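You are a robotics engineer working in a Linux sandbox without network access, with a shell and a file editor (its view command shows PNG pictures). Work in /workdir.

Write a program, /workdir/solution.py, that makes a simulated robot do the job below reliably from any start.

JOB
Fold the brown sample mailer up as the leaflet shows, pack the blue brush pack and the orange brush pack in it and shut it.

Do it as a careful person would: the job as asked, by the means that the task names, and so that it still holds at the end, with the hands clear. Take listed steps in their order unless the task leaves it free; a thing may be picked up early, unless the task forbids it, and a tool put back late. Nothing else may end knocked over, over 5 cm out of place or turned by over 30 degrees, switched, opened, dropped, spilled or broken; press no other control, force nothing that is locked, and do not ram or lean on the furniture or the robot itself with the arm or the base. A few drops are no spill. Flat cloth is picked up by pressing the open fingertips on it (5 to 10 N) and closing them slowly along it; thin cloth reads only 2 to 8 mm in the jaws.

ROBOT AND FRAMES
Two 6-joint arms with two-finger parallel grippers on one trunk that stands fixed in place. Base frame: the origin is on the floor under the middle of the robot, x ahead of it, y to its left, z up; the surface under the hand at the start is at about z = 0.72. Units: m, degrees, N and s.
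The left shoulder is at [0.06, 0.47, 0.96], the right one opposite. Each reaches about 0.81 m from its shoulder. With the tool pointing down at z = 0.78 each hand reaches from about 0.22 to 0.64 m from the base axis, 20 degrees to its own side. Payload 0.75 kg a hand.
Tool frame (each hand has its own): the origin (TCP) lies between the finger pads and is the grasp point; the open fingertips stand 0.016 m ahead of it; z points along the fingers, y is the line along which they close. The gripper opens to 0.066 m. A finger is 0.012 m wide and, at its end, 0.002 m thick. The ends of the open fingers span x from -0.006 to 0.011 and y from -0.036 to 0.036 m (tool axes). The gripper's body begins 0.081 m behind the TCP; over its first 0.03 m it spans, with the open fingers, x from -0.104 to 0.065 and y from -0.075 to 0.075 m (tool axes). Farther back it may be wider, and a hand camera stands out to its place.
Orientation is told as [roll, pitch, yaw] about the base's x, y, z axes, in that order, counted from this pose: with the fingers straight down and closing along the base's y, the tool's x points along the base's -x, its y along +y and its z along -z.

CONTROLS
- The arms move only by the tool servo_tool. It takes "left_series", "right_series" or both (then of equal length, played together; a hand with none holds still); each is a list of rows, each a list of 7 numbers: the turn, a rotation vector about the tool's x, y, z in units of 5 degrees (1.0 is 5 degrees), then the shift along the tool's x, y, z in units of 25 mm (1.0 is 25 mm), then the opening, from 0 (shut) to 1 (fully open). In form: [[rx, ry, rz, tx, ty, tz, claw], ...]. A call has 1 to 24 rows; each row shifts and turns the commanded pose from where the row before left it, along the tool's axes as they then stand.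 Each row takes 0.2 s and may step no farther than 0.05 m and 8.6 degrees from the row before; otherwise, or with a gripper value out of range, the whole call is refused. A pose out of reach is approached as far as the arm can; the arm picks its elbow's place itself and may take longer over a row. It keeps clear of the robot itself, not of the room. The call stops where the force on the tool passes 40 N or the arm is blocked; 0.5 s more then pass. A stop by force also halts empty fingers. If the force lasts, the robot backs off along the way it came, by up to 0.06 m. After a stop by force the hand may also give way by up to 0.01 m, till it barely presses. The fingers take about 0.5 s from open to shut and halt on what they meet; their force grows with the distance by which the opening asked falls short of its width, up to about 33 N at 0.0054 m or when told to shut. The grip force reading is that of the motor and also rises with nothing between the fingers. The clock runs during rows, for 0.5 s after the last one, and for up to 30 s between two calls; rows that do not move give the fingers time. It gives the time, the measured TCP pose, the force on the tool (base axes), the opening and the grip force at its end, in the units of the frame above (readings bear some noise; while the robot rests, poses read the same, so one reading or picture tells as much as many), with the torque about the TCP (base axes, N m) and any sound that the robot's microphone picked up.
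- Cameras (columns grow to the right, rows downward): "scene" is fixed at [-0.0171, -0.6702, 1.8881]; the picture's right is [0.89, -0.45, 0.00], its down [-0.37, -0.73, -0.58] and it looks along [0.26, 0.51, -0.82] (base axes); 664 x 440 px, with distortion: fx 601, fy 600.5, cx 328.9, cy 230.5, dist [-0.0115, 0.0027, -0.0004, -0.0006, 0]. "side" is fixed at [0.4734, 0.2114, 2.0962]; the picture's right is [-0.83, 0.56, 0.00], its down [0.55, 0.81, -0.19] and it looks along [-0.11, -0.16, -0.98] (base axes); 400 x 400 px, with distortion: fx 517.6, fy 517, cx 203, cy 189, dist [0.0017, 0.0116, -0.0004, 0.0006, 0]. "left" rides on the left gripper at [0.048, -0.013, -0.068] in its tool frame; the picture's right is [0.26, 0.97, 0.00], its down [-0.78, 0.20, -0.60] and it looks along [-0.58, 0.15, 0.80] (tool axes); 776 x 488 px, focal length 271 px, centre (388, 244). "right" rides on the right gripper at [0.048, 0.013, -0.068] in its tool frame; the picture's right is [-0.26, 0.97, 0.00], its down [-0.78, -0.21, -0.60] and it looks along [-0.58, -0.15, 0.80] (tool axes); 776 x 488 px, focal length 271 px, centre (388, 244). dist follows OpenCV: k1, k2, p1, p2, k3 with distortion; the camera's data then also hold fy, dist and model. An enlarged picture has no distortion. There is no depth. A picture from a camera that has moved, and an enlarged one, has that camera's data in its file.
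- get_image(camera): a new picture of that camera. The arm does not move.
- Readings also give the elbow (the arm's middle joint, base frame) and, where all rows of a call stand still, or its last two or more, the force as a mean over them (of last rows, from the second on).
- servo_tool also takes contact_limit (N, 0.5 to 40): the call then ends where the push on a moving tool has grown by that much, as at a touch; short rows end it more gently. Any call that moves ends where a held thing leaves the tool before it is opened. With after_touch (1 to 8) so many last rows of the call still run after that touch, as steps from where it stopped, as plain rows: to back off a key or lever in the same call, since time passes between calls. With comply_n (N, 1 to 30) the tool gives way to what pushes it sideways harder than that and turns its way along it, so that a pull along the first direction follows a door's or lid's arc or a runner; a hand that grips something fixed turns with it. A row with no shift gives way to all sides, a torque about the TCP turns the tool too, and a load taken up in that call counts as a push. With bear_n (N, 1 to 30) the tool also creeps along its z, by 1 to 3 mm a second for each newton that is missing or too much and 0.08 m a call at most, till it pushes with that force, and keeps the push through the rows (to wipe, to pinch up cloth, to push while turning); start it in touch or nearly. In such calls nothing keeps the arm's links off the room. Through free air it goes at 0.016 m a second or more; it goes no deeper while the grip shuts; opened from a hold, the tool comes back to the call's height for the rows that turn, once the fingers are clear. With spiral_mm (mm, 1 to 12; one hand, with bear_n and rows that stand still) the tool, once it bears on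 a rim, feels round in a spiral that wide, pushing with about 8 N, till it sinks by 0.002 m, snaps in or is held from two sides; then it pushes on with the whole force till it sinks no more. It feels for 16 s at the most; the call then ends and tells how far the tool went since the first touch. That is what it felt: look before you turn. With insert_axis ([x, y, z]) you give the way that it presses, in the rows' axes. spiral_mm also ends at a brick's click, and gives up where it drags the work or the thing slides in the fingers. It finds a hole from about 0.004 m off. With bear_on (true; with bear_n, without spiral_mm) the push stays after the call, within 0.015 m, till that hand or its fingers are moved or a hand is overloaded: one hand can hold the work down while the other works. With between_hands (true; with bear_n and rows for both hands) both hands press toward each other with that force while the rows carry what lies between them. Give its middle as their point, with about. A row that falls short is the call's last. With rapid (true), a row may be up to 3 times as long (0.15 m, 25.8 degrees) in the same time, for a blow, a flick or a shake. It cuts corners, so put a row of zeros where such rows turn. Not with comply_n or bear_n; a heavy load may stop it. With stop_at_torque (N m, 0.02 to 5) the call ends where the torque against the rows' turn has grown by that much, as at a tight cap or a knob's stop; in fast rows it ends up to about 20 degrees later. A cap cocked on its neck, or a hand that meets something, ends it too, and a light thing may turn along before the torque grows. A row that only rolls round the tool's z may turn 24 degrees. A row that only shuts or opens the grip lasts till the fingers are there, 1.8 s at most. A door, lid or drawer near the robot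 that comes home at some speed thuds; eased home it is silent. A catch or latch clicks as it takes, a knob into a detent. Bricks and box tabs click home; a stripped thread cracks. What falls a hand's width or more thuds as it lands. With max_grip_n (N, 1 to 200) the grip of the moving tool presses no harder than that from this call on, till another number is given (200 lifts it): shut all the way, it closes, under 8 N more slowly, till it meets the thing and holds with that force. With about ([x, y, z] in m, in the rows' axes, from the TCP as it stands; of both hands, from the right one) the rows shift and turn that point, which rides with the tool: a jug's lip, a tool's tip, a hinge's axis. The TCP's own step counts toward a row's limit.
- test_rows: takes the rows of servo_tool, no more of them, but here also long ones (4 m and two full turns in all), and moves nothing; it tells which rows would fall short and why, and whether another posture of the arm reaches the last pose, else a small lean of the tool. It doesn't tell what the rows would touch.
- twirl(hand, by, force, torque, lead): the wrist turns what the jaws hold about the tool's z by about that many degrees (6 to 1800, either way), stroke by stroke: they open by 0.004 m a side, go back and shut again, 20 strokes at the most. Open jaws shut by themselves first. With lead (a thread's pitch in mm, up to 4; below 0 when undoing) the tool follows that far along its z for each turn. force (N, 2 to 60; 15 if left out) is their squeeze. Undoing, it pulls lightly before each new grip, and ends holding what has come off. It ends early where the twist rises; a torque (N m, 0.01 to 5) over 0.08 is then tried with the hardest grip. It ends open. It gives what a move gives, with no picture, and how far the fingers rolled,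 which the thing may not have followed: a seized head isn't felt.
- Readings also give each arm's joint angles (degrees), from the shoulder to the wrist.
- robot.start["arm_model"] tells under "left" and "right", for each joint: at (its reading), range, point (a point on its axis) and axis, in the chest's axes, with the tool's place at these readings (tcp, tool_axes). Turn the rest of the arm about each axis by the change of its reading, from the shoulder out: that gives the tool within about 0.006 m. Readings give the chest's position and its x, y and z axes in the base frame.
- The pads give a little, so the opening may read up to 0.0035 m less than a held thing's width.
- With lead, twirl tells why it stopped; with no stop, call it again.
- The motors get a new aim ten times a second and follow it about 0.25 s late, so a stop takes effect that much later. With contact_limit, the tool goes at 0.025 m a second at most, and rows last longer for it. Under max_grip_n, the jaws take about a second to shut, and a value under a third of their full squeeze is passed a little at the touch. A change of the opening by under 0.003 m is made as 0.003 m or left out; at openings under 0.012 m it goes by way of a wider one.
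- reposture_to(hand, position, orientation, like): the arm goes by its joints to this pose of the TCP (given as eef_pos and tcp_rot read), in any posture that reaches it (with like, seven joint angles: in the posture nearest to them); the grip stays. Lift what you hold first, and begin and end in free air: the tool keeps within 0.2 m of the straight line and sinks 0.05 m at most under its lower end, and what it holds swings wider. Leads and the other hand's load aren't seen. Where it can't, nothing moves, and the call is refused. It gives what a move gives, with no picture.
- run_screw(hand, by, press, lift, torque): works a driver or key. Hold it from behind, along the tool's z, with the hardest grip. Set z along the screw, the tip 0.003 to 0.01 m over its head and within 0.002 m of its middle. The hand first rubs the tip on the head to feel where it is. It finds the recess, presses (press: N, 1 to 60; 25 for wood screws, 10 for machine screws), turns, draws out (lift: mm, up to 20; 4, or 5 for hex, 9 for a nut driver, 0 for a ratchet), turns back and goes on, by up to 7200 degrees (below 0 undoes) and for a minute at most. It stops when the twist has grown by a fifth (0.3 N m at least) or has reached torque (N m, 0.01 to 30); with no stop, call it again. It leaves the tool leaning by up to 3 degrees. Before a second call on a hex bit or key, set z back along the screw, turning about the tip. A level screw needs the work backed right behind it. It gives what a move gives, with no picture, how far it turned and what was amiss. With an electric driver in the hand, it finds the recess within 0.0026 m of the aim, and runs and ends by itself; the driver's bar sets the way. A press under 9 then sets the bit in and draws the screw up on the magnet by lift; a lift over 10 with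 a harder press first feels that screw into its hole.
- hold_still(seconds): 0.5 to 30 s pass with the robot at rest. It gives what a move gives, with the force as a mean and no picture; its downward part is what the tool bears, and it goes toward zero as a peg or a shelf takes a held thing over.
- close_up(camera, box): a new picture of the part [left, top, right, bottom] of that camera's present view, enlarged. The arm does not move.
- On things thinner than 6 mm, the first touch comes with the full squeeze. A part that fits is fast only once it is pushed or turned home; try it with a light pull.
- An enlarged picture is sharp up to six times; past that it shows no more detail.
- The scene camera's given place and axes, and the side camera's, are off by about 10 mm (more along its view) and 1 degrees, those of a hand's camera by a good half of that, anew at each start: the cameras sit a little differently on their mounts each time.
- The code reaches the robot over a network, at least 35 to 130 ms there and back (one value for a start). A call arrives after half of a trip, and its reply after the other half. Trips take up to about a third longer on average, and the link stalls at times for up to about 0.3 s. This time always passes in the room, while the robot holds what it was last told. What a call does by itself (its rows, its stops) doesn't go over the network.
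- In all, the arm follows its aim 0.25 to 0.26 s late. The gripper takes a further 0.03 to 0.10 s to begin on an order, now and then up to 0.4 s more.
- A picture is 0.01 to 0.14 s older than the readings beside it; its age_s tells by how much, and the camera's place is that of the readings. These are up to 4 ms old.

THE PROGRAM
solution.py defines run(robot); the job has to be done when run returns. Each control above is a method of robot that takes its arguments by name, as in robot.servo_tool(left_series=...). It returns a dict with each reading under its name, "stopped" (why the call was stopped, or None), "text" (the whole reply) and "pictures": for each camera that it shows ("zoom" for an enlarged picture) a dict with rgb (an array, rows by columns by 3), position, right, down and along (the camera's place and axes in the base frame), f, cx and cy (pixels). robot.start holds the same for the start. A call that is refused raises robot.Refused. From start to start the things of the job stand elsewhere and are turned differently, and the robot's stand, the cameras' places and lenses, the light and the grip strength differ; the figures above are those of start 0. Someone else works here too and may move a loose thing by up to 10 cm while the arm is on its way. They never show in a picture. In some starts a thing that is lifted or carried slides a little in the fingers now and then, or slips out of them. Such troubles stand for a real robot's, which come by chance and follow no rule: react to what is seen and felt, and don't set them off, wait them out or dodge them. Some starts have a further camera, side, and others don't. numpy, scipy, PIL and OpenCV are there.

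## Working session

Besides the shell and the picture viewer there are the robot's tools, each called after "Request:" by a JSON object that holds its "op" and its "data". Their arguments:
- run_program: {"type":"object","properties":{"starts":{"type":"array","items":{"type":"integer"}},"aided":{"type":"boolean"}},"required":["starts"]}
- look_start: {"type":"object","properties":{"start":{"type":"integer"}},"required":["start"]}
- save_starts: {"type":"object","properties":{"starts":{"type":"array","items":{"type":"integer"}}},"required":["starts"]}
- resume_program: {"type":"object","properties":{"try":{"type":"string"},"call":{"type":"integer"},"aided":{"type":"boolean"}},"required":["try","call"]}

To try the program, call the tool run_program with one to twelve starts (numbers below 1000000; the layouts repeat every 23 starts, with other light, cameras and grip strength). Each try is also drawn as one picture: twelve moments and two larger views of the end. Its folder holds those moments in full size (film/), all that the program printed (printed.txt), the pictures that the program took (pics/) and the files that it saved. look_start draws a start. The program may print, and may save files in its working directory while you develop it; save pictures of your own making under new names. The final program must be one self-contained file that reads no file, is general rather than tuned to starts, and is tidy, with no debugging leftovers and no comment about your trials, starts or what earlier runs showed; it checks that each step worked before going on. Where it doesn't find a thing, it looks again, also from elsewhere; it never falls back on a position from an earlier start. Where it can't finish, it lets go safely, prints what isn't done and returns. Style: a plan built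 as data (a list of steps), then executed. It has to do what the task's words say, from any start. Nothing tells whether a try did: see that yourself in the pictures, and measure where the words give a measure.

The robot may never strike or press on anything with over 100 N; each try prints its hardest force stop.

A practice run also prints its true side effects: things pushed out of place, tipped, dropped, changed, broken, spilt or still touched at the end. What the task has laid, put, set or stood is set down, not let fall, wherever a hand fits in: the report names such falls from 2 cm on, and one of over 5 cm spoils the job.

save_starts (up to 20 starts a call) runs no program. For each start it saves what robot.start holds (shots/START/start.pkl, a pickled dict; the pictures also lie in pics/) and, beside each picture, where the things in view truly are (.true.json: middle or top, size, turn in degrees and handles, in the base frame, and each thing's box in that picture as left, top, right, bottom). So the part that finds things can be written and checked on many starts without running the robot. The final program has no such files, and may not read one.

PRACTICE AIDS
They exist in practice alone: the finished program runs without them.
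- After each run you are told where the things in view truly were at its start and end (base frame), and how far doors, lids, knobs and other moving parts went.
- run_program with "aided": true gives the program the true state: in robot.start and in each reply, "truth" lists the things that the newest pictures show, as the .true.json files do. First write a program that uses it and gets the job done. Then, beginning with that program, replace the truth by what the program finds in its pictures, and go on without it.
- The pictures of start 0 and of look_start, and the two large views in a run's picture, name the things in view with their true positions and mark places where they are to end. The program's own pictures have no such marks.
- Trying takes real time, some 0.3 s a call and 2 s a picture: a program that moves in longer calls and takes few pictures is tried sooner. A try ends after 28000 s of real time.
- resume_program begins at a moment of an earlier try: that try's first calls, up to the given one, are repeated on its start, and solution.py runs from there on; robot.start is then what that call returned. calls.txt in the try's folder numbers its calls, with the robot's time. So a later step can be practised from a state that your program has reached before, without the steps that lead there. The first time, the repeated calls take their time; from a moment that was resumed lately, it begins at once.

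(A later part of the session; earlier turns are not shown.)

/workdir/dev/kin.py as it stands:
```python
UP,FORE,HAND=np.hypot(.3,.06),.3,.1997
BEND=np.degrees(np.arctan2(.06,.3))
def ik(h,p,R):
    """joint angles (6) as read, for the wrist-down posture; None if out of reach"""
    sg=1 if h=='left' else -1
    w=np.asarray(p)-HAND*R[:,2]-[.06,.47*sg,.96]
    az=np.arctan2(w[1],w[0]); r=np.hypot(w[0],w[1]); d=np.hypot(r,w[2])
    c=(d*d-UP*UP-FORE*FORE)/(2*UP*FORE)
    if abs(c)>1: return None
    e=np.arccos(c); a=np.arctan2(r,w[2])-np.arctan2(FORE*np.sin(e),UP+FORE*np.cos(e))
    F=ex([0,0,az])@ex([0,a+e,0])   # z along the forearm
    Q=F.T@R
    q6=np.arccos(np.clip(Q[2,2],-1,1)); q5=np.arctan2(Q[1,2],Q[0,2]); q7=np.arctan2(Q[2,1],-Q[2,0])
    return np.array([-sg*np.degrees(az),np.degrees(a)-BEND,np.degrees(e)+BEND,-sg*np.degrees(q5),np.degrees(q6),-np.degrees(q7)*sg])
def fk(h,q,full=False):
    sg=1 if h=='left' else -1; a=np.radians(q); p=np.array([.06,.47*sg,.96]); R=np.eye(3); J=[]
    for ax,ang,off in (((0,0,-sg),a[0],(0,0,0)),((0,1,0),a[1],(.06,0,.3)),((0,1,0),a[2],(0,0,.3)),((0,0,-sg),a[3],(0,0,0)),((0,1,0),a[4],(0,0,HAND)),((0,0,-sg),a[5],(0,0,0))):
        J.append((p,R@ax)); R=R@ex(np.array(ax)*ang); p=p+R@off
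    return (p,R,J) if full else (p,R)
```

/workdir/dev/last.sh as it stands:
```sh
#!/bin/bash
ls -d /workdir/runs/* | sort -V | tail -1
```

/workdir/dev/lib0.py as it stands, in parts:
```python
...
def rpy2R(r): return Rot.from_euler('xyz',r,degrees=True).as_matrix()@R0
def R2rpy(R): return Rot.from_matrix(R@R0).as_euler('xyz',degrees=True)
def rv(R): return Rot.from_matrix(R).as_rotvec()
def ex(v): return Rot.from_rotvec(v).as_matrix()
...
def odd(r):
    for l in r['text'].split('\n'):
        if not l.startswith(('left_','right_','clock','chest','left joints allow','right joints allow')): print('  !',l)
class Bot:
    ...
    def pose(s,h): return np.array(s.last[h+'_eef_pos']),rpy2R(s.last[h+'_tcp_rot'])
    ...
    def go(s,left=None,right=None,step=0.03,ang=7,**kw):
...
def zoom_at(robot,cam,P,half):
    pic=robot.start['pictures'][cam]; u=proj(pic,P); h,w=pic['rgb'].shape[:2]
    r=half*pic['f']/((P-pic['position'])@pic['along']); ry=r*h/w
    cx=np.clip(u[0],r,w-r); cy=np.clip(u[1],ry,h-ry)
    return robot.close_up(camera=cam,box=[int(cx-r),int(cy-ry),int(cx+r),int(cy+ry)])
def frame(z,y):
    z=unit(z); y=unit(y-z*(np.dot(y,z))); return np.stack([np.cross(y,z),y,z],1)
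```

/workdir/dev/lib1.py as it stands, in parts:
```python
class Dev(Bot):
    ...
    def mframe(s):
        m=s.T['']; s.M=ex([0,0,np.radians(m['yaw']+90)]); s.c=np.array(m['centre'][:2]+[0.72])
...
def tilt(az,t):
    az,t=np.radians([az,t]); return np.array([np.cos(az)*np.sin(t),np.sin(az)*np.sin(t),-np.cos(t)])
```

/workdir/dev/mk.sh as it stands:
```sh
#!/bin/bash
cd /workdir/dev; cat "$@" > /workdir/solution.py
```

```bash
cd /workdir/dev; cat >> kin.py <<'E'
def gravity(h,q):
    """torque of gravity about each joint"""
    p,R,J=fk(h,q,True); sh,el,wr=J[1][0],J[2][0],J[4][0]
    mass=[(0.79,sh+(el-sh)*0.68,1),(0.32,el+(wr-el)*0.35,2),(0.41,el+(wr-el)*0.84,3),(0.115,wr+R[:,2]*0.047,4),(0.6,p+R@[-0.012,0,-0.095],5)]
    return np.array([sum(m*np.cross(c-o,[0,0,-9.81])@ax for m,c,k in mass if k>=j) for j,(o,ax) in enumerate(J)])
E
cat > t2.py <<'E'
for f in ('lib0','kin','model','flatfit'): exec(open(f'/workdir/dev/{f}.py').read())
out,MT=pickle.load(open('cal.pkl','rb'))
for mode in ('off','off+flex','off+flex+lash','all'):
  print(mode)
  for (s,h),O in out.items():
    for o in O: o['tau']=gravity(h,o['q']); o['L']=np.linalg.cholesky(np.linalg.inv(o['cov']*0.5+np.diag([0.001]*3+[0.0003]*3)**2)).T
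    def pred(x,o):
        dq=x[:6].copy()
        if 'flex' in mode or mode=='all': dq+=x[12:18]*o['tau']
        if 'lash' in mode or mode=='all': dq+=x[18:24]*np.tanh(o['tau']/0.03)
        p,R=fk(h,o['q']+dq)
        if mode=='all': p=p+x[24:27]; 
        return R@ex(x[6:9])@MT[h][1],p+R@(MT[h][0]+x[9:12])
    def err(x,o):
        Rc,pc=pred(x,o); return np.r_[rv(Rc@o['Rc'].T),pc-o['pc']]
    f=lambda x:np.r_[np.concatenate([o['L']@err(x,o) for o in O]),x[:6]/3,x[6:9]/0.01,x[9:12]/0.005,x[12:18]/3,x[18:24]/1,x[24:]/0.005]
    r=least_squares(f,np.zeros(27),loss='cauchy',f_scale=2,x_scale=[1]*6+[.01]*3+[.003]*3+[1]*12+[.003]*3); x=r.x
    E=np.array([err(x,o) for o in O])
    print(s,h,'deg',np.degrees(np.median(abs(E[:,:3]),0)).round(2),'mm',(np.median(abs(E[:,3:]),0)*1000).round(1),'off',x[:6].round(2),'mount',np.degrees(x[6:9]).round(1),(x[9:12]*1000).round(1))
    if mode!='off': print('      flex',x[12:18].round(2),'lash',x[18:24].round(2),x[24:].round(4))
E
python3 t2.py
```

```text
off
12 left deg [0.1  0.13 0.09] mm [0.7 0.5 0.5] off [ 0.64 -0.45  0.71 -0.04 -1.93  3.86] mount [ 0.3 -0.2 -0.1] [1.1 0.9 8.3]
12 right deg [0.09 0.12 0.11] mm [0.6 0.6 0.4] off [-0.46 -0.17  0.36  1.06  0.13 -4.69] mount [ 0.2 -0.5 -0.1] [-7.3 -0.1 -0.2]
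5 left deg [0.2  0.18 0.13] mm [1.3 0.8 0.3] off [-1.65 -0.6   0.72  4.23  0.04 -1.43] mount [ 0.3 -0.3  0.1] [-3.8 -1.2  4.5]
5 right deg [0.08 0.11 0.1 ] mm [0.6 0.4 0.5] off [ 0.03 -0.18  0.17  0.66 -0.24 -0.78] mount [-0.3  0.2 -0. ] [ 10.6   0.9 -14.8]
off+flex
12 left deg [0.12 0.12 0.05] mm [0.6 0.6 0.3] off [ 0.56 -1.23  1.62  0.06 -1.77  3.8 ] mount [ 0.2 -0.3 -0.1] [1.2 0.4 9.1]
      flex [-0.    0.1  -0.31  0.48  0.35 -2.95] lash [0. 0. 0. 0. 0. 0.] [0. 0. 0.]
12 right deg [0.1  0.1  0.09] mm [0.5 0.4 0.3] off [-0.46  0.07 -0.22  1.09  0.09 -4.67] mount [ 0.2 -0.5 -0.1] [-7.3 -0.1 -0.4]
      flex [ 0.   -0.03  0.2   0.11 -0.43 -3.81] lash [0. 0. 0. 0. 0. 0.] [0. 0. 0.]
5 left deg [0.19 0.17 0.13] mm [1.3 1.  0.4] off [-1.66 -0.94  0.54  4.24  0.09 -1.42] mount [ 0.3 -0.3  0.1] [-4.1 -1.3  5.2]
      flex [-0.    0.03  0.08  0.52  0.19 -0.01] lash [0. 0. 0. 0. 0. 0.] [0. 0. 0.]
5 right deg [0.08 0.1  0.09] mm [0.4 0.4 0.5] off [ 0.04 -0.21 -0.35  0.65 -0.27 -0.77] mount [-0.3  0.2 -0. ] [ 10.5   0.9 -14.4]
      flex [-0.   -0.01  0.18  0.44  0.02  2.49] lash [0. 0. 0. 0. 0. 0.] [0. 0. 0.]
off+flex+lash
12 left deg [0.12 0.11 0.06] mm [0.6 0.6 0.3] off [ 0.56 -1.07  1.36  0.07 -1.77  3.8 ] mount [ 0.2 -0.3 -0.1] [1.2 0.4 9.1]
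      flex [-0.    0.09 -0.27  0.72  0.48  0.02] lash [-0.   -0.12  0.14 -0.04 -0.02 -0.13] [0. 0. 0.]
12 right deg [0.1  0.1  0.08] mm [0.5 0.4 0.3] off [-0.45  0.09 -0.25  1.09  0.08 -4.66] mount [ 0.2 -0.5 -0.1] [-7.3 -0.1 -0.4]
      flex [-0.   -0.03  0.22  0.1  -0.47 -0.77] lash [ 0.    0.01 -0.03  0.    0.01 -0.14] [0. 0. 0.]
5 left deg [0.2  0.19 0.13] mm [1.3 1.  0.4] off [-1.66 -0.79  0.45  4.24  0.09 -1.42] mount [ 0.3 -0.3  0.1] [-4.  -1.2  5.2]
      flex [ 0.    0.02  0.09  0.82  0.31 -0.16] lash [ 0.   -0.09  0.05 -0.06 -0.03  0.02] [0. 0. 0.]
5 right deg [0.08 0.11 0.1 ] mm [0.5 0.4 0.5] off [ 0.04 -0.19 -0.29  0.67 -0.28 -0.8 ] mount [-0.3  0.3 -0. ] [ 10.5   0.9 -14.3]
      flex [-0.   -0.01  0.18  0.7   0.21 -0.4 ] lash [-0.   -0.02 -0.03 -0.06 -0.03  0.15] [0. 0. 0.]
all
12 left deg [0.09 0.08 0.07] mm [0.4 0.6 0.4] off [ 0.12 -0.8   0.69 -0.09 -1.47  3.48] mount [ 0.3 -0.2 -0.1] [0.5 0.5 6.9]
      flex [-0.    0.08 -0.21  0.1  -0.17  0.77] lash [ 0.   -0.09  0.08 -0.01  0.01 -0.1 ] [-0.0048 -0.0016 -0.0027]
12 right deg [0.08 0.12 0.04] mm [0.4 0.3 0.2] off [-0.41  0.59 -0.56  0.99  0.18 -4.55] mount [ 0.3 -0.4 -0.1] [-7.9  0.6 -0.5]
      flex [-0.   -0.05  0.08 -0.44 -0.03 -0.9 ] lash [-0.    0.07 -0.06  0.03  0.   -0.05] [-0.0016 -0.003  -0.0001]
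5 left deg [0.22 0.12 0.12] mm [1.  0.9 0.4] off [-1.72 -0.13 -0.22  4.23  0.32 -1.41] mount [ 0.2 -0.3  0.1] [-3.9 -1.6  2.7]
      flex [ 0.    0.01  0.04 -0.06  0.11 -0.36] lash [-0.   -0.01 -0.02 -0.01 -0.04  0.04] [-0.0033  0.0022 -0.0019]
5 right deg [0.09 0.1  0.08] mm [0.4 0.6 0.4] off [-0.09 -0.23 -0.25  0.63 -0.09 -0.78] mount [-0.2  0.3 -0. ] [ 10.3   1.2 -15.5]
      flex [-0.    0.02  0.04  0.5   0.18  0.6 ] lash [-0.   -0.03 -0.03 -0.03 -0.02  0.08] [-0.0019 -0.0003 -0.0017]
```

```bash
cd /workdir/dev; cat > t3.py <<'E'
for f in ('lib0','kin','model','flatfit'): exec(open(f'/workdir/dev/{f}.py').read())
import glob
out,MT=pickle.load(open('cal.pkl','rb')); CAL={}; ims=[]
for (s,h),O in out.items():
    for o in O: o['L']=np.linalg.cholesky(np.linalg.inv(o['cov']*0.5+np.diag([0.001]*3+[0.0003]*3)**2)).T
    def err(x,o):
        p,R=fk(h,o['q']+x[:6]); return np.r_[rv(R@ex(x[6:9])@MT[h][1]@o['Rc'].T),p+R@(MT[h][0]+x[9:12])-o['pc']]
    f=lambda x:np.r_[np.concatenate([o['L']@err(x,o) for o in O]),x[:6]/3,x[6:9]/0.01,x[9:12]/0.008]
    x=least_squares(f,np.zeros(12),loss='cauchy',f_scale=2,x_scale=[1]*6+[.01]*3+[.003]*3).x; CAL[s,h]=x
    fs=sorted(glob.glob(f'/workdir/runs/010_start{s}/pics/*_{h}.png'))[1:]
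    im=np.median([np.asarray(Image.open(f).convert('RGB')) for f in fs],0).astype(np.uint8)
    pic=dict(f=271.1,cx=388.,cy=244.); Rc=ex(x[6:9])@MT[h][1]; pc=MT[h][0]+x[9:12]
    row=[]
    for sg in (-1,1):
        X,Z=np.meshgrid(np.arange(0.025,-0.025,-0.000125),np.arange(0.025,-0.025,-0.000125))
        uv=pj(pic,Rc,pc,np.stack([X,sg*0.033+0*X,Z],-1)).astype(np.float32); o=cv2.remap(im,uv[...,0],uv[...,1],cv2.INTER_CUBIC); o=(255*(o/255.)**.6).astype(np.uint8)
        for k in range(0,400,40): o[k,::5]=(0,255,0); o[::5,k]=(0,255,0)
        o[200,::2]=(255,0,0);o[::2,200]=(255,0,0); row.append(o)
    ims.append(np.vstack(row))
Image.fromarray(np.hstack(ims)).save('/workdir/pics/m.png'); pickle.dump(CAL,open('CAL.pkl','wb'))
print(MT)
E
python3 t3.py
```

```text
{'left': (array([ 0.0475, -0.0126, -0.0687]), array([[ 0.2561, -0.7759, -0.5765],
       [ 0.9666,  0.2053,  0.1532],
       [-0.0005, -0.5965,  0.8026]])), 'right': (array([ 0.0475,  0.0126, -0.0674]), array([[-0.256 , -0.7758, -0.5767],
       [ 0.9667, -0.2056, -0.1524],
       [-0.0003, -0.5965,  0.8026]]))}
```

View /workdir/pics/m.png

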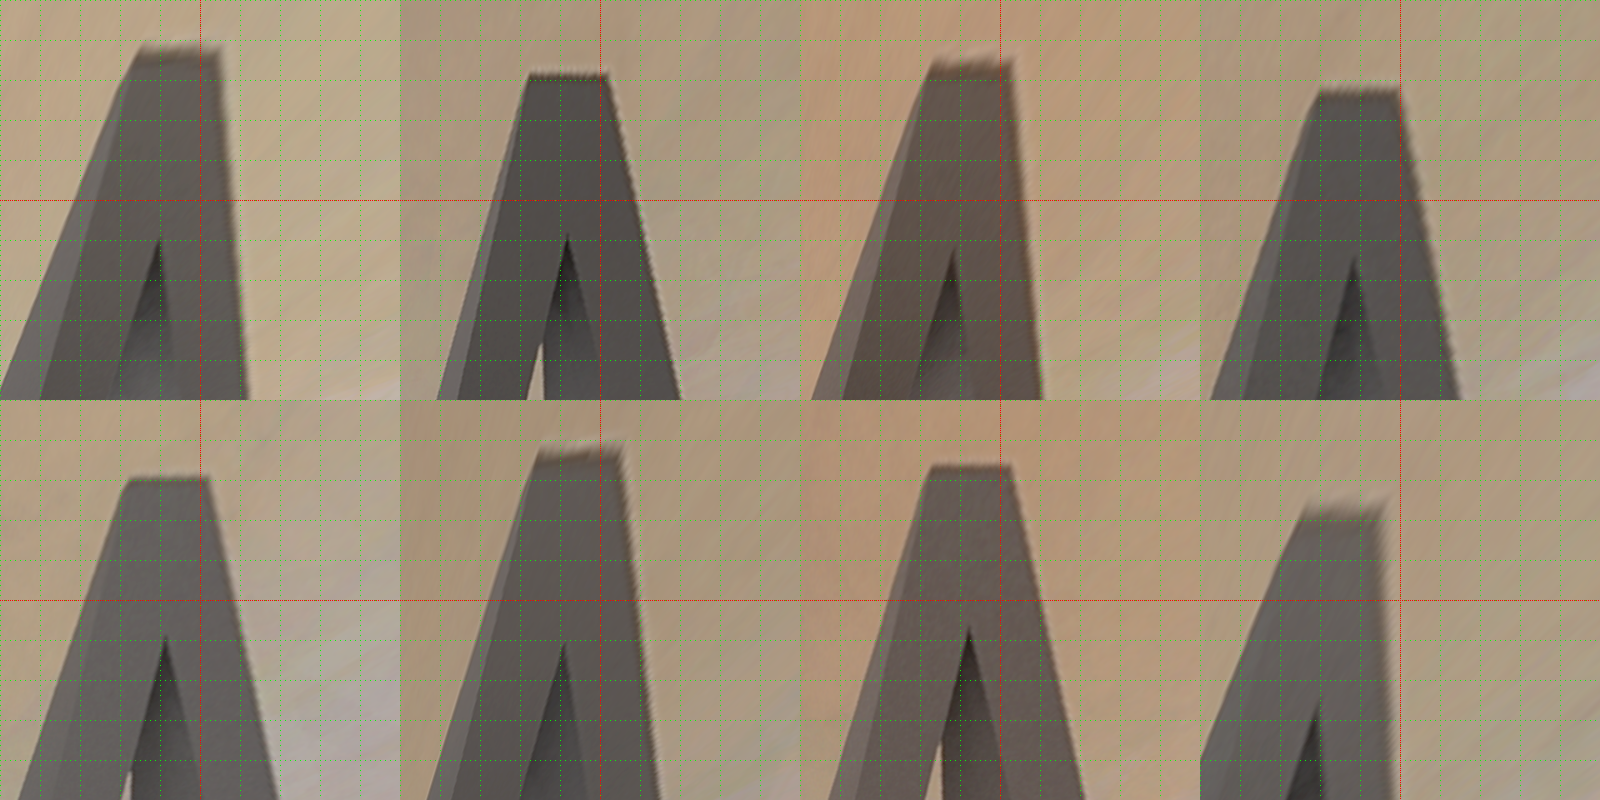

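```bash
cd /workdir/dev; cat > e7.py <<'E'
def run(robot):
    b=Dev(robot); b.mframe(); rng=np.random.default_rng(2); log=[]; V=rpy2R([0,0,0])
    P0={'left':np.array([0.36,0.30,0.9]),'right':np.array([0.36,-0.22,0.9])}
    for h in P0:
        q=ik(h,P0[h],V); b.last=robot.reposture_to(hand=h,position=P0[h].tolist(),orientation=[0,0,0],like=[*q[:2],0,*q[2:]]); b.cmd[h]=(P0[h],V)
    for k in range(24):
        w={}
        for h in P0:
            while True:
                R=frame(tilt(rng.uniform(-90,90),rng.uniform(0,35)),ex([0,0,np.radians(rng.uniform(-40,40))])@[0,1,0]); p=P0[h]+rng.uniform(-1,1,3)*[0.07,0.12,0.06]+[0.03,0,0]; q=ik(h,p,R)
                if q is not None and 45<q[2]<150 and 25<q[4]<105 and (p-0.2*R[:,2])[0]>0.24: break
            w[h]=[(p,R)]
        prev=dict(b.cmd); b.go(**w); r1=b.last; b.go(left=[(None,None)]*4); r2=b.last
        for h in P0: log.append((h,prev[h],b.cmd[h],[(np.array(r[h+'_eef_pos']),rpy2R(r[h+'_tcp_rot']),r[h+'_wrist_force'],r[h+'_wrist_torque']) for r in (r1,r2)]))
    pickle.dump(log,open('log.pkl','wb'))
    # side view of the left fingers
    b.go(left=[([0.42,0.12,0.86],rpy2R([0,0,0]),0)],right=[([0.40,-0.06,0.88],rpy2R([65,0,0]))]); b.go(left=[(None,None)]*5)
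    pic=robot.get_image(camera='right')['pictures']['right']; pickle.dump((pic,b.pose('left'),b.pose('right')),open('side.pkl','wb'))
E
./mk.sh lib0.py kin.py lib1.py e7.py
```

```text
(no output)
```

Request:
{"op": "run_program", "data": {"starts": [5], "aided": true}}

```text
start 5: the program ran to its end; ended at 88 s after 53 calls; force stops 0; side effects: none; picture: runs/011_start5/film.png
truly, at the start (base frame, m): brown sample mailer middle [0.321, 0.132, 0.721], turned -107.0 degrees; blue brush pack middle [0.418, -0.19, 0.733], turned 144.0 degrees; brown sample mailer inside top [0.325, 0.131, 0.723], turned -107.0 degrees; orange brush pack middle [0.465, -0.126, 0.733], turned 144.0 degrees; brown sample mailer left back ear middle [0.432, 0.216, 0.721], turned to 0.0 degrees (shut 90.0, open 0.0); brown sample mailer back wall middle [0.401, 0.108, 0.721], turned to -0.0 degrees (shut 90.0, open 0.0); brown sample mailer left outer wall middle [0.358, 0.252, 0.721], turned to -0.0 degrees (shut 90.0, open 0.0); brown sample mailer left lid wing middle [0.509, 0.185, 0.721], turned to 0.0 degrees (shut 90.0, open 0.0); brown sample mailer left wall top middle [0.368, 0.285, 0.721], turned to -0.0 degrees (shut 90.0, open 0.0); brown sample mailer lid middle [0.478, 0.084, 0.721], turned to -0.0 degrees (shut 90.0, open 0.0); brown sample mailer left inner wall middle [0.378, 0.318, 0.721], turned to -0.0 degrees (shut 90.0, open 0.0); brown sample mailer left front ear middle [0.276, 0.264, 0.721], turned to -0.0 degrees (shut 90.0, open 0.0); brown sample mailer right inner wall middle [0.265, -0.053, 0.721], turned to -0.0 degrees (shut 90.0, open 0.0); brown sample mailer front wall middle [0.242, 0.157, 0.721], turned to 0.0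 degrees (shut 90.0, open 0.0); black sample tray middle [0.441, -0.158, 0.724], turned 54.0 degrees; brown sample mailer right wall top middle [0.275, -0.021, 0.721], turned to -0.0 degrees (shut 90.0, open 0.0)
truly, at the end (base frame, m): brown sample mailer middle [0.321, 0.132, 0.721], turned -107.0 degrees; blue brush pack middle [0.418, -0.19, 0.733], turned 144.0 degrees; brown sample mailer inside top [0.325, 0.131, 0.723], turned -107.0 degrees; orange brush pack middle [0.465, -0.126, 0.733], turned 144.0 degrees; brown sample mailer back wall middle [0.401, 0.108, 0.721], turned to -0.0 degrees (shut 90.0, open 0.0); brown sample mailer lid middle [0.478, 0.084, 0.721], turned to -0.0 degrees (shut 90.0, open 0.0); brown sample mailer left back ear middle [0.432, 0.216, 0.721], turned to 0.0 degrees (shut 90.0, open 0.0); brown sample mailer right lid wing middle [0.448, -0.016, 0.721], turned to 0.0 degrees (shut 90.0, open 0.0); brown sample mailer right back ear middle [0.366, 0.001, 0.721], turned to 0.0 degrees (shut 90.0, open 0.0); brown sample mailer left lid wing middle [0.509, 0.185, 0.721], turned to 0.0 degrees (shut 90.0, open 0.0); black sample tray middle [0.441, -0.158, 0.724], turned 54.0 degrees; brown sample mailer left outer wall middle [0.358, 0.252, 0.721], turned to -0.0 degrees (shut 90.0, open 0.0); brown sample mailer tuck flap middle [0.553, 0.062, 0.721], turned to -0.0 degrees (shut 90.0, open 0.0); brown sample mailer right wall top middle [0.275, -0.021, 0.721], turned to -0.0 degrees (shut 90.0, open 0.0); brown sample mailer right inner wall middle [0.265, -0.053, 0.721], turned to -0.0 degrees (shut 90.0, open 0.0); brown sample mailer right outer wall middle [0.285, 0.013, 0.721], turned to -0.0 degrees (shut 90.0, open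 0.0)
truly, parts that move: brown sample mailer left back ear turns from 90 (shut) to 0 (open) degrees: 0 at the start, 0 to 0 on the way, 0 at the end; brown sample mailer back wall turns from 90 (shut) to 0 (open) degrees: -0 at the start, -0 to -0 on the way, -0 at the end; brown sample mailer left outer wall turns from 90 (shut) to 0 (open) degrees: -0 at the start, -0 to -0 on the way, -0 at the end; brown sample mailer left lid wing turns from 90 (shut) to 0 (open) degrees: 0 at the start, 0 to 0 on the way, 0 at the end; brown sample mailer left wall top turns from 90 (shut) to 0 (open) degrees: -0 at the start, -0 to -0 on the way, -0 at the end; brown sample mailer lid turns from 90 (shut) to 0 (open) degrees: -0 at the start, -0 to -0 on the way, -0 at the end; brown sample mailer left inner wall turns from 90 (shut) to 0 (open) degrees: -0 at the start, -0 to -0 on the way, -0 at the end; brown sample mailer left front ear turns from 90 (shut) to 0 (open) degrees: -0 at the start, -0 to -0 on the way, -0 at the end
```

```bash
cd /workdir/dev; cat > t.py <<'E'
for f in ('lib0','kin','model','flatfit'): exec(open(f'/workdir/dev/{f}.py').read())
import subprocess
D=subprocess.check_output('./last.sh').decode().strip()
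L=pickle.load(open(D+'/log.pkl','rb'))
for k in (0,1):
  for hh in ('left','right'):
    A=[];
    for h,prev,cmd,rs in L:
        if h!=hh: continue
        q0,qc,qr=ik(h,*prev),ik(h,*cmd),ik(h,*rs[k][:2]); qm=ik(h,cmd[0]*.9+prev[0]*.1,cmd[1]@ex(.1*rv(cmd[1].T@prev[1]))); A.append((qr-qc,gravity(h,qr),np.tanh((qc-qm)/0.1)))
    A=np.array(A); o=[]
    for j in range(6):
        X=np.stack([A[:,1,j],A[:,2,j]],1); c=np.linalg.lstsq(X,A[:,0,j],rcond=None)[0]; o.append('%.3f/%.2f(%.2f)'%(*c,np.std(X@c-A[:,0,j])))
    print(k,hh,o)
pic,pl,pr=pickle.load(open(D+'/side.pkl','rb')); CAL=pickle.load(open('CAL.pkl','rb')); _,MT=pickle.load(open('cal.pkl','rb'))
p,R=fk('right',ik('right',*pr)+CAL[5,'right'][:6]); x=CAL[5,'right']; Rc=R@ex(x[6:9])@MT['right'][1]; pc=p+R@(MT['right'][0]+x[9:12])
p,R=fk('left',ik('left',*pl)+CAL[5,'left'][:6])
X,Z=np.meshgrid(np.arange(-0.13,0.1,0.0004),np.arange(-0.2,0.04,0.0004))
uv=pj(pic,Rc,pc,p+np.stack([X,0*X,Z],-1)@R.T).astype(np.float32); o=cv2.remap(pic['rgb'],uv[...,0],uv[...,1],cv2.INTER_CUBIC); o=(255*(o/255.)**.6).astype(np.uint8)
for k in range(25,575,50): o[::5,k]=(0,255,0)
for k in range(0,600,50): o[k,::5]=(0,255,0)
o[500,::2]=(255,0,0);o[::2,325]=(255,0,0)
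Image.fromarray(np.hstack([o,cv2.resize(pic['rgb'],(954,600))])).save('/workdir/pics/m.png')
E
python3 t.py
```

```text
0 left ['0.000/-0.20(0.20)', '0.220/-0.91(0.62)', '0.071/-0.50(0.44)', '0.710/-0.29(0.26)', '0.633/-0.29(0.24)', '0.942/-0.24(0.34)']
0 right ['0.000/-0.21(0.18)', '0.213/-0.97(0.60)', '0.140/-0.46(0.38)', '-0.527/-0.27(0.20)', '0.403/-0.36(0.24)', '-3.712/-0.29(0.24)']
1 left ['0.000/-0.12(0.18)', '0.222/-0.85(0.58)', '0.068/-0.36(0.41)', '0.650/-0.18(0.23)', '0.479/-0.19(0.26)', '0.279/-0.20(0.32)']
1 right ['0.000/-0.15(0.18)', '0.214/-0.89(0.57)', '0.138/-0.34(0.32)', '-0.917/-0.23(0.16)', '-0.016/-0.27(0.23)', '-4.199/-0.22(0.27)']
```

View /workdir/pics/m.png

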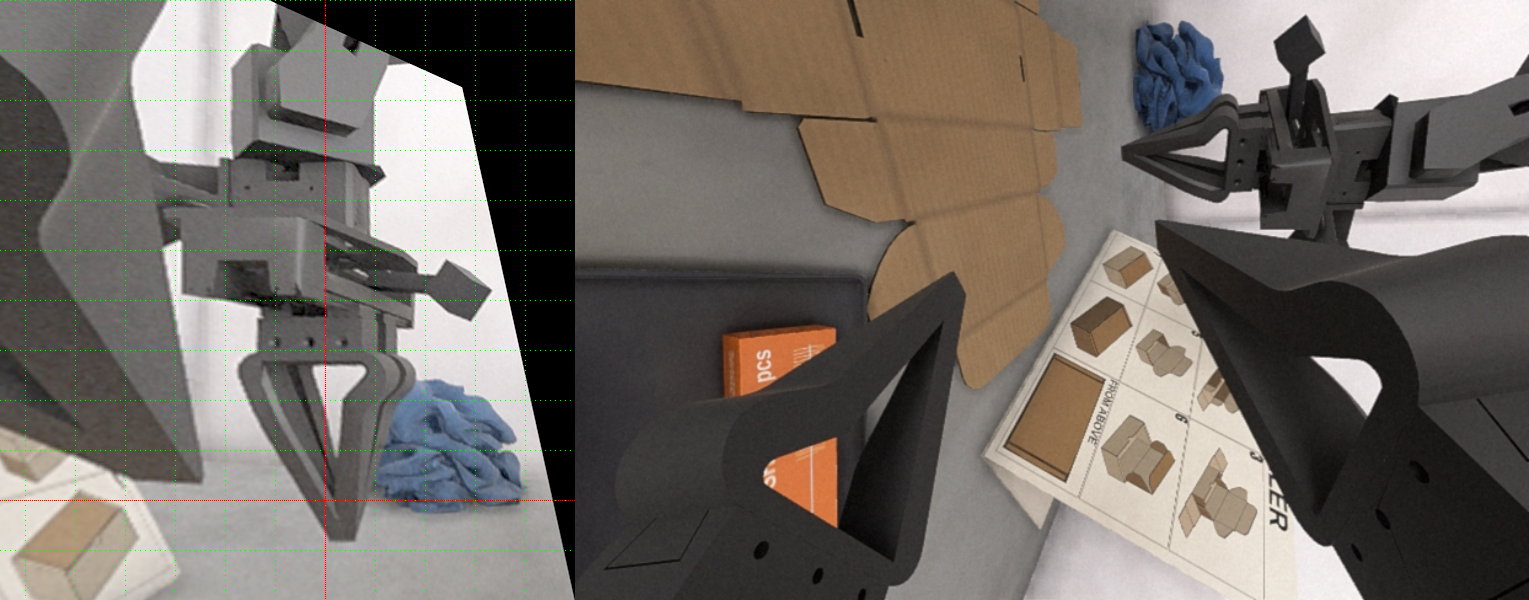

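```bash
cd /workdir/dev; cat > t.py <<'E'
for f in ('lib0','kin'): exec(open(f'/workdir/dev/{f}.py').read())
np.set_printoptions(precision=2,suppress=True,linewidth=200,sign=' ',floatmode='fixed')
L=pickle.load(open('/workdir/runs/011_start5/log.pkl','rb'))
for h,prev,cmd,rs in L:
    if h!='right': continue
    q0,qc,qr,q2=ik(h,*prev),ik(h,*cmd),ik(h,*rs[0][:2]),ik(h,*rs[1][:2]); qm=ik(h,cmd[0]*.9+prev[0]*.1,cmd[1]@ex(.1*rv(cmd[1].T@prev[1])))
    p,R,J=fk(h,qr,True); tau=np.array([np.cross(p-o,rs[0][2])@a+np.dot(rs[0][3],a) for o,a in J])
    print('d',((qc-qm)*10).round().astype(int),'e',qr-qc,'e2',(q2-qc)[:3],'g',gravity(h,qr)[[1,2]],'tau',tau[[0,1,2]])
E
python3 t.py
```

```text
d [ -2  12 -12  -2   0  17] e [ 0.21 -0.06  1.04 -0.06 -0.16 -0.04] e2 [ 0.17  0.00  0.93] g [ 6.50  2.99] tau [ 0.02  0.23  1.03]
d [ 10   3 -19  -4  14   4] e [-0.12  0.52  1.40  0.07 -0.64  0.02] e2 [-0.07  0.53  1.33] g [ 6.87  3.35] tau [-0.50  0.97  1.36]
d [  4  -6  17 -13 -22 -25] e [-0.12  2.38 -0.16  0.21  0.48  0.32] e2 [-0.08  2.31 -0.00] g [ 6.39  3.25] tau [ 0.11  0.32 -0.67]
d [ -6   9 -20  15  25   1] e [ 0.31  0.29  0.28 -0.37  0.29  0.04] e2 [ 0.31  0.34  0.18] g [ 6.98  3.40] tau [ 0.31  0.02  0.82]
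d [ -6  -4   6 -13   5  15] e [ 0.05  2.67 -0.38  0.34 -0.22 -0.23] e2 [ 0.03  2.54 -0.16] g [ 6.55  3.25] tau [-0.08  0.19 -1.21]
d [ 14  -4  16  -9 -38  56] e [-0.04  2.05 -0.10  0.31  0.62 -0.20] e2 [ 0.04  2.02 -0.05] g [ 5.92  3.31] tau [ 0.15 -0.06 -0.95]
d [-22  -4  17  19   6 -57] e [ 0.53  1.45  0.22 -0.45 -0.20  0.66] e2 [ 0.51  1.42  0.26] g [ 4.42  2.83] tau [-0.16 -0.00 -1.20]
d [-11  12 -13 -14  -8 -50] e [ 0.03  0.10  0.56  0.29  0.50  0.26] e2 [ 0.01  0.13  0.63] g [ 5.69  2.98] tau [-0.22  0.13  0.88]
d [ 30   2  -5  18 -21  19] e [-0.35  1.83  0.75 -0.45  0.29 -0.28] e2 [-0.26  1.85  0.69] g [ 5.38  3.16] tau [-0.00  0.73  0.56]
d [ -1  10 -17 -14  16  11] e [ 0.13  0.35  0.62  0.18 -0.11 -0.39] e2 [ 0.11  0.39  0.54] g [ 6.24  3.36] tau [ 0.33  0.28  0.95]
d [ 6  0 -3 -2 19 61] e [ 0.02  2.17  0.74 -0.18 -0.42 -0.07] e2 [ 0.01  2.10  0.74] g [ 5.96  3.15] tau [-0.58  0.90  0.81]
d [-15  11  -1  16  -2 -68] e [-0.10  0.04 -0.08 -0.17  0.16 -0.02] e2 [-0.18  0.09 -0.03] g [ 6.09  2.96] tau [-0.32 -0.65 -0.60]
d [  1  19 -45 -17  37   4] e [-0.22 -0.14  1.14  0.28 -0.41 -0.28] e2 [-0.21 -0.10  1.05] g [ 7.49  3.38] tau [-0.45  0.18  1.09]
d [-11 -16  20  19  -9 -14] e [ 0.29  1.85  0.28 -0.33  0.20  0.45] e2 [ 0.29  1.82  0.30] g [ 6.10  3.33] tau [ 0.39 -0.64 -1.41]
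d [  9  22 -23  -4   4 -11] e [-0.09  0.25  0.70  0.06 -0.18  0.43] e2 [ 0.04  0.49  0.39] g [ 7.55  3.28] tau [ 0.09  0.24  1.11]
d [  6 -20  31 -23  -8  13] e [-0.14  2.24 -0.24  0.36  0.12 -0.03] e2 [ 0.04  2.03  0.17] g [ 5.48  2.85] tau [ 0.07  0.00 -0.83]
d [-24  12  -7  39   1 -34] e [ 0.69  0.26  0.96 -0.79 -0.60  0.94] e2 [ 0.56  0.37  0.81] g [ 5.82  2.78] tau [ 0.07 -0.15  0.74]
d [  7  -7   7  32   2 -48] e [-0.01  2.17  0.14  0.14 -0.63 -0.28] e2 [ 0.00  2.09  0.20] g [ 5.00  2.82] tau [-0.37  0.10 -1.19]
d [  8  32 -39 -14  63  50] e [-0.16  0.01  0.93  0.40 -0.67 -0.28] e2 [-0.01  0.27  0.60] g [ 6.20  2.91] tau [ 0.02  0.25  1.02]
d [-22 -17  26  23 -28 -18] e [ 0.31  2.05 -0.28 -0.31  0.14  0.67] e2 [ 0.30  2.01 -0.22] g [ 4.39  2.76] tau [ 0.14  0.03 -0.94]
d [ 14  25 -38  -3  25   8] e [-0.51 -0.46  1.60  0.04 -0.77 -0.15] e2 [-0.46 -0.19  1.16] g [ 6.38  2.91] tau [-0.32 -0.06  0.58]
d [-16   1 -17  -2  15 -55] e [ 0.33  1.68  1.50 -0.09 -0.80  0.68] e2 [ 0.25  1.71  1.24] g [ 6.55  3.24] tau [ 0.01  0.75  0.48]
d [ 22   4   9 -30  10  95] e [-0.14  1.35  0.29  0.05 -0.40  0.17] e2 [ 0.01  1.36  0.30] g [ 5.39  2.95] tau [-0.31 -0.28 -0.82]
d [  0   6 -11  29   1 -18] e [-0.08 -0.14  1.34 -0.32 -0.44  0.55] e2 [-0.06 -0.08  1.21] g [ 5.82  3.21] tau [-0.02  0.21  1.01]
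```

```bash
cd /workdir/dev; cat > t.py <<'E'
for f in ('lib0','kin'): exec(open(f'/workdir/dev/{f}.py').read())
from scipy.optimize import least_squares
np.set_printoptions(precision=3,suppress=True,linewidth=200)
L=pickle.load(open('/workdir/runs/011_start5/log.pkl','rb'))
for hh in ('left','right'):
    S=[];qp=None
    for h,prev,cmd,rs in L:
        if h!=hh: continue
        path=np.array([ik(h,cmd[0]*u+prev[0]*(1-u),prev[1]@ex(u*rv(prev[1].T@cmd[1]))) for u in np.linspace(0,1,15)]); G=np.array([gravity(h,q) for q in path])
        if qp is not None: S.append((qp,path,G,ik(h,*rs[0][:2])))
        qp=ik(h,*rs[1][:2])
    for j in range(6):
        def f(x):
            r=[]
            for q0,path,G,q1 in S:
                q=q0[j]
                for qc,g in zip(path[1:,j],G[1:,j]):
                    m=qc+x[0]*g+x[1]; w=abs(x[2]+x[3]*abs(g)); q=np.clip(q,m-w,m+w)
                r.append(q-q1[j])
            return np.r_[r,x[0]*.1,x[3]*.3]
        r=least_squares(f,[0.1,0,0.4,0],loss='soft_l1',f_scale=0.2); print(hh,j,r.x,r.fun[:-2].std().round(2))
E
python3 t.py
```

```text
left 0 [0.    0.066 0.191 0.   ] 0.2
left 1 [ 0.001  0.942  1.398 -0.092] 0.26
left 2 [ 0.55  -1.419  0.831 -0.096] 0.32
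left 3 [ 0.938 -0.046  0.206  0.006] 0.27
left 4 [0.205 0.057 0.274 0.416] 0.22
left 5 [0.721 0.146 0.224 0.124] 0.35
right 0 [0.    0.057 0.196 0.   ] 0.18
right 1 [0.083 0.618 0.719 0.054] 0.25
right 2 [-0.084  0.713  0.534 -0.011] 0.33
right 3 [-0.028 -0.079  0.269 -0.066] 0.2
right 4 [ 1.427 -0.228  0.184  0.189] 0.28
right 5 [-0.234  0.13   0.298  0.07 ] 0.26
```

```bash
cd /workdir/dev; cat > motion.py <<'E'
SAG=np.array([0,0.19,0.14,0.3,0.6,0]); LEAN=np.array([0.06,0,0,0,0,0.12]); PLAY=np.array([0.2,0.98,0.5,0.22,0.27,0.27])
MOUNT={'left':(np.array([0.0475,-0.0126,-0.0687]),ex([-0.5440,-0.4179,1.2643])),'right':(np.array([0.0475,0.0126,-0.0674]),ex([-0.4483,-0.5819,1.7593]))}
class Short(Exception): pass
class Arm:
    def __init__(s,h): s.h=h; s.cal=np.zeros(12); s.side=np.zeros(6); s.bias=np.zeros(6)
    def read(s,r):
        h=s.h; s.rp,s.rR=np.array(r[h+'_eef_pos']),rpy2R(r[h+'_tcp_rot']); s.q=ik(h,s.rp,s.rR)
        s.width=r[h+'_grip_width']; s.force=np.array(r[h+'_wrist_force']); s.torque=np.array(r[h+'_wrist_torque'])
    @property
    def pose(s): return fk(s.h,s.q+s.cal[:6])
    def camera(s):
        p,R=s.pose; return R@ex(s.cal[6:9])@MOUNT[s.h][1],p+R@(MOUNT[s.h][0]+s.cal[9:12])
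    def joints(s,p,R):
        q=ik(s.h,p,R)
        if q is None: raise Short('out of reach')
        return q-s.cal[:6]
    def order(s,q,side): return q-SAG*gravity(s.h,q)-LEAN+PLAY*side+s.bias
class Rig:
    def __init__(s,robot):
        s.r=robot; s.arm={h:Arm(h) for h in ('left','right')}; s.T={}; s.n=0; s.trace=[]; s.take(robot.start)
        for a in s.arm.values(): a.claw=min(1,a.width/0.066); a.goal=a.pose; a.qg=a.q.copy(); a.cmd=(a.rp,a.rR)
    def take(s,r):
        s.last=r
        for a in s.arm.values(): a.read(r)
        s.upd(r); odd(r)
    def sync(s,h,p,R):
        a=s.arm[h]; q=a.joints(p,R); pc,Rc=fk(h,a.order(q,0))
        s.take(s.r.reposture_to(hand=h,position=pc.tolist(),orientation=R2rpy(Rc).tolist(),like=[*q[:2],0,*q[2:]]))
        a.cmd=(pc,Rc); a.goal=(p,R); a.qg=q; a.side=np.zeros(6)
    def send(s,orders,**kw):
        """orders: hand -> list of (joint order, claw)"""
        ser={}
        for h,lst in orders.items():
            a=s.arm[h]; p,R=a.cmd; ser[h]=[]
            for q,c in lst:
                p1,R1=fk(h,q); ser[h].append([*np.degrees(rv(R.T@R1))/5,*R.T@(p1-p)/0.025,c]); p,R=p1,R1
            a.cmd=(p,R); a.claw=c; a.qc=q
        n=max(map(len,ser.values()))
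        for v in ser.values(): v+=[[0]*6+[v[-1][6]]]*(n-len(v))
        for i in range(0,n,24):
            s.take(s.r.servo_tool(**{h+'_series':np.array(v[i:i+24],float).tolist() for h,v in ser.items()},**kw))
            if s.last['stopped'] or 'out of reach' in s.last['text']: raise Short(s.last['stopped'])
    def move(s,step=0.02,ang=5,joint=False,**paths):
        orders={}
        for h,wps in paths.items():
            a=s.arm[h]; p,R=a.goal; c=a.claw; qs=[]; cs=[]; q=a.qg
            for w in wps:
                p1=p if w[0] is None else np.array(w[0],float); R1=R if w[1] is None else w[1]; c1=c if len(w)<3 or w[2] is None else w[2]
                d=rv(R.T@R1); q1=a.joints(p1,R1)
                n=int(max(1,np.ceil(np.linalg.norm(p1-p)/step),np.ceil(np.degrees(np.linalg.norm(d))/ang),np.ceil(abs(q1-q).max()/ang) if joint else 1))
                for u in np.arange(1,n+1)/n:
                    qs.append(q+(q1-q)*u if joint else a.joints(p+(p1-p)*u,R@ex(d*u))); cs.append(c+(c1-c)*u)
                p,R,c,q=p1,R1,c1,q1
            a.goal=(p,R); at=a.qg; a.qg=q; orders[h]=[]
            for q,c in zip(qs,cs):
                a.side=np.clip(a.side+(q-at)/0.08,-1,1); at=q; orders[h].append((a.order(q,a.side),c))
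        s.send(orders)
    def settle(s,*hands,tol=0.0012,tries=4):
        for _ in range(tries):
            orders={}
            for h in hands:
                a=s.arm[h]; e=a.qg-a.q
                if np.linalg.norm(a.pose[0]-a.goal[0])<tol: continue
                want=np.where(abs(e)>0.06,np.sign(e),a.side)
                a.bias+=np.where((abs(e)>0.06)&(want==a.side),e*0.8,0); a.side=want
                orders[h]=[(a.order(a.qg,a.side),a.claw)]*2
            if not orders: break
            s.send(orders)
            if s.verbose: print('    settle',[(h,s.miss(h)) for h in orders])
    verbose=False
    def miss(s,h): a=s.arm[h]; return ((a.pose[0]-a.goal[0])@s.M*1000).round(1)
    # ---- development aids
    def upd(s,r):
        for t in r.get('truth') or []: s.T[t['name'].replace('brown sample mailer','').strip()]=t
    def mframe(s):
        m=s.T['']; s.M=ex([0,0,np.radians(m['yaw']+90)]); s.c=np.array(m['centre'][:2]+[0.72])
    def W(s,x,y,z): return s.c+s.M@np.array([x,y,z])/1000
    def O(s,z,y): return s.M@frame(np.array(z,float),np.array(y,float))
    def tip(s,P,R,claw,side=0): return (s.W(*P)-R@np.array([0.004,side*claw*0.033,0.016]),R,claw)
    def tipnow(s,h,side=0):
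        a=s.arm[h]; p,R=a.pose; return ((p+R@np.array([0.004,side*a.width/2,0.016])-s.c)@s.M*1000).round(1)
    def st(s,h,side=0): a=s.arm[h]; return '%s tip %s F %s w %.1f'%(h[0],s.tipnow(h,side),(a.force@s.M).round(1),a.width*1000)
    def angles(s):
        return ' '.join('%s=%.0f'%(''.join(w[0] for w in k.split()) if ' ' in k else k,t['now']) for k,t in sorted(s.T.items()) if 'now' in t and abs(t['now'])>0.5)
    def shot(s,tag,cam='scene',half=0.2,at=(0,0,40)):
        if cam in('scene','side'):
            s.r.start['pictures']=s.r.start.get('pictures') or {}
            if cam not in s.r.start['pictures']: s.r.start['pictures'][cam]=s.r.get_image(camera=cam)['pictures'][cam]
            r=zoom_at(s.r,cam,s.W(*at),half)
        else: r=s.r.get_image(camera=cam)
        s.upd(r); pic=r['pictures'].get('zoom') or r['pictures'][cam]; s.n+=1
        Image.fromarray(pic['rgb']).save('v%02d_%s.jpg'%(s.n,tag),quality=88)
        m=s.T['']; print(s.n,tag,'|',s.angles(),'| m',((np.array(m['centre'])-s.c)@s.M*1000).round(),m['yaw'],m['tilt']); return pic
def tilt(az,t):
    az,t=np.radians([az,t]); return np.array([np.cos(az)*np.sin(t),np.sin(az)*np.sin(t),-np.cos(t)])
E
python3 - <<'E'
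import pickle
C=pickle.load(open('/workdir/dev/CAL.pkl','rb'))
open('/workdir/dev/cals.py','w').write('CALS='+repr({k:[round(float(x),5) for x in v] for k,v in C.items()})+'\n')
E
cat > e8.py <<'E'
def run(robot):
    b=Rig(robot); b.mframe(); b.verbose=True
    for h in b.arm: b.arm[h].cal=np.array(CALS[5,h])
    Rr=b.O(tilt(80,40),(0,1,0)); Rl=b.O(tilt(-90,52),(0,1,0))
    b.sync('left',*b.tip((0,245,120),Rl,1,1)[:2]); b.sync('right',*b.tip((0,-40,120),Rr,0)[:2])
    b.move(right=[b.tip((0,-40,12),Rr,0)],left=[b.tip((0,235,10),Rl,1,1)]); print(b.miss('left'),b.miss('right')); b.settle('left','right')
    for z in (4,0,-3,-6,-9):
        b.move(right=[b.tip((0,-40,z),Rr,0)],left=[b.tip((0,235,max(z,-3)),Rl,1,1)]); print(z,b.st('right'),b.st('left',1))
    b.shot('down',half=0.3); b.shot('down','left')
    for y in (225,220,215,205,195):
        b.move(left=[b.tip((0,y,-3),Rl,1,1)],step=0.005); print(y,b.st('left',1)); b.shot('in','left')
    for a in (20,40,60,80,100,120):
        r=100; P=(0,93+r*np.cos(np.radians(a)),r*np.sin(np.radians(a)))
        b.move(left=[b.tip(P,Rl,1,1)],step=0.01); print(np.round(P),b.st('left',1)); b.shot('up',half=0.25)
    b.move(left=[b.tip((0,200,150),Rl,1,1)],step=0.01); b.shot('rel',half=0.25)
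    robot.hold_still(seconds=10); b.shot('rel',half=0.25)
E
./mk.sh lib0.py kin.py cals.py motion.py e8.py
```

```text
(no output)
```

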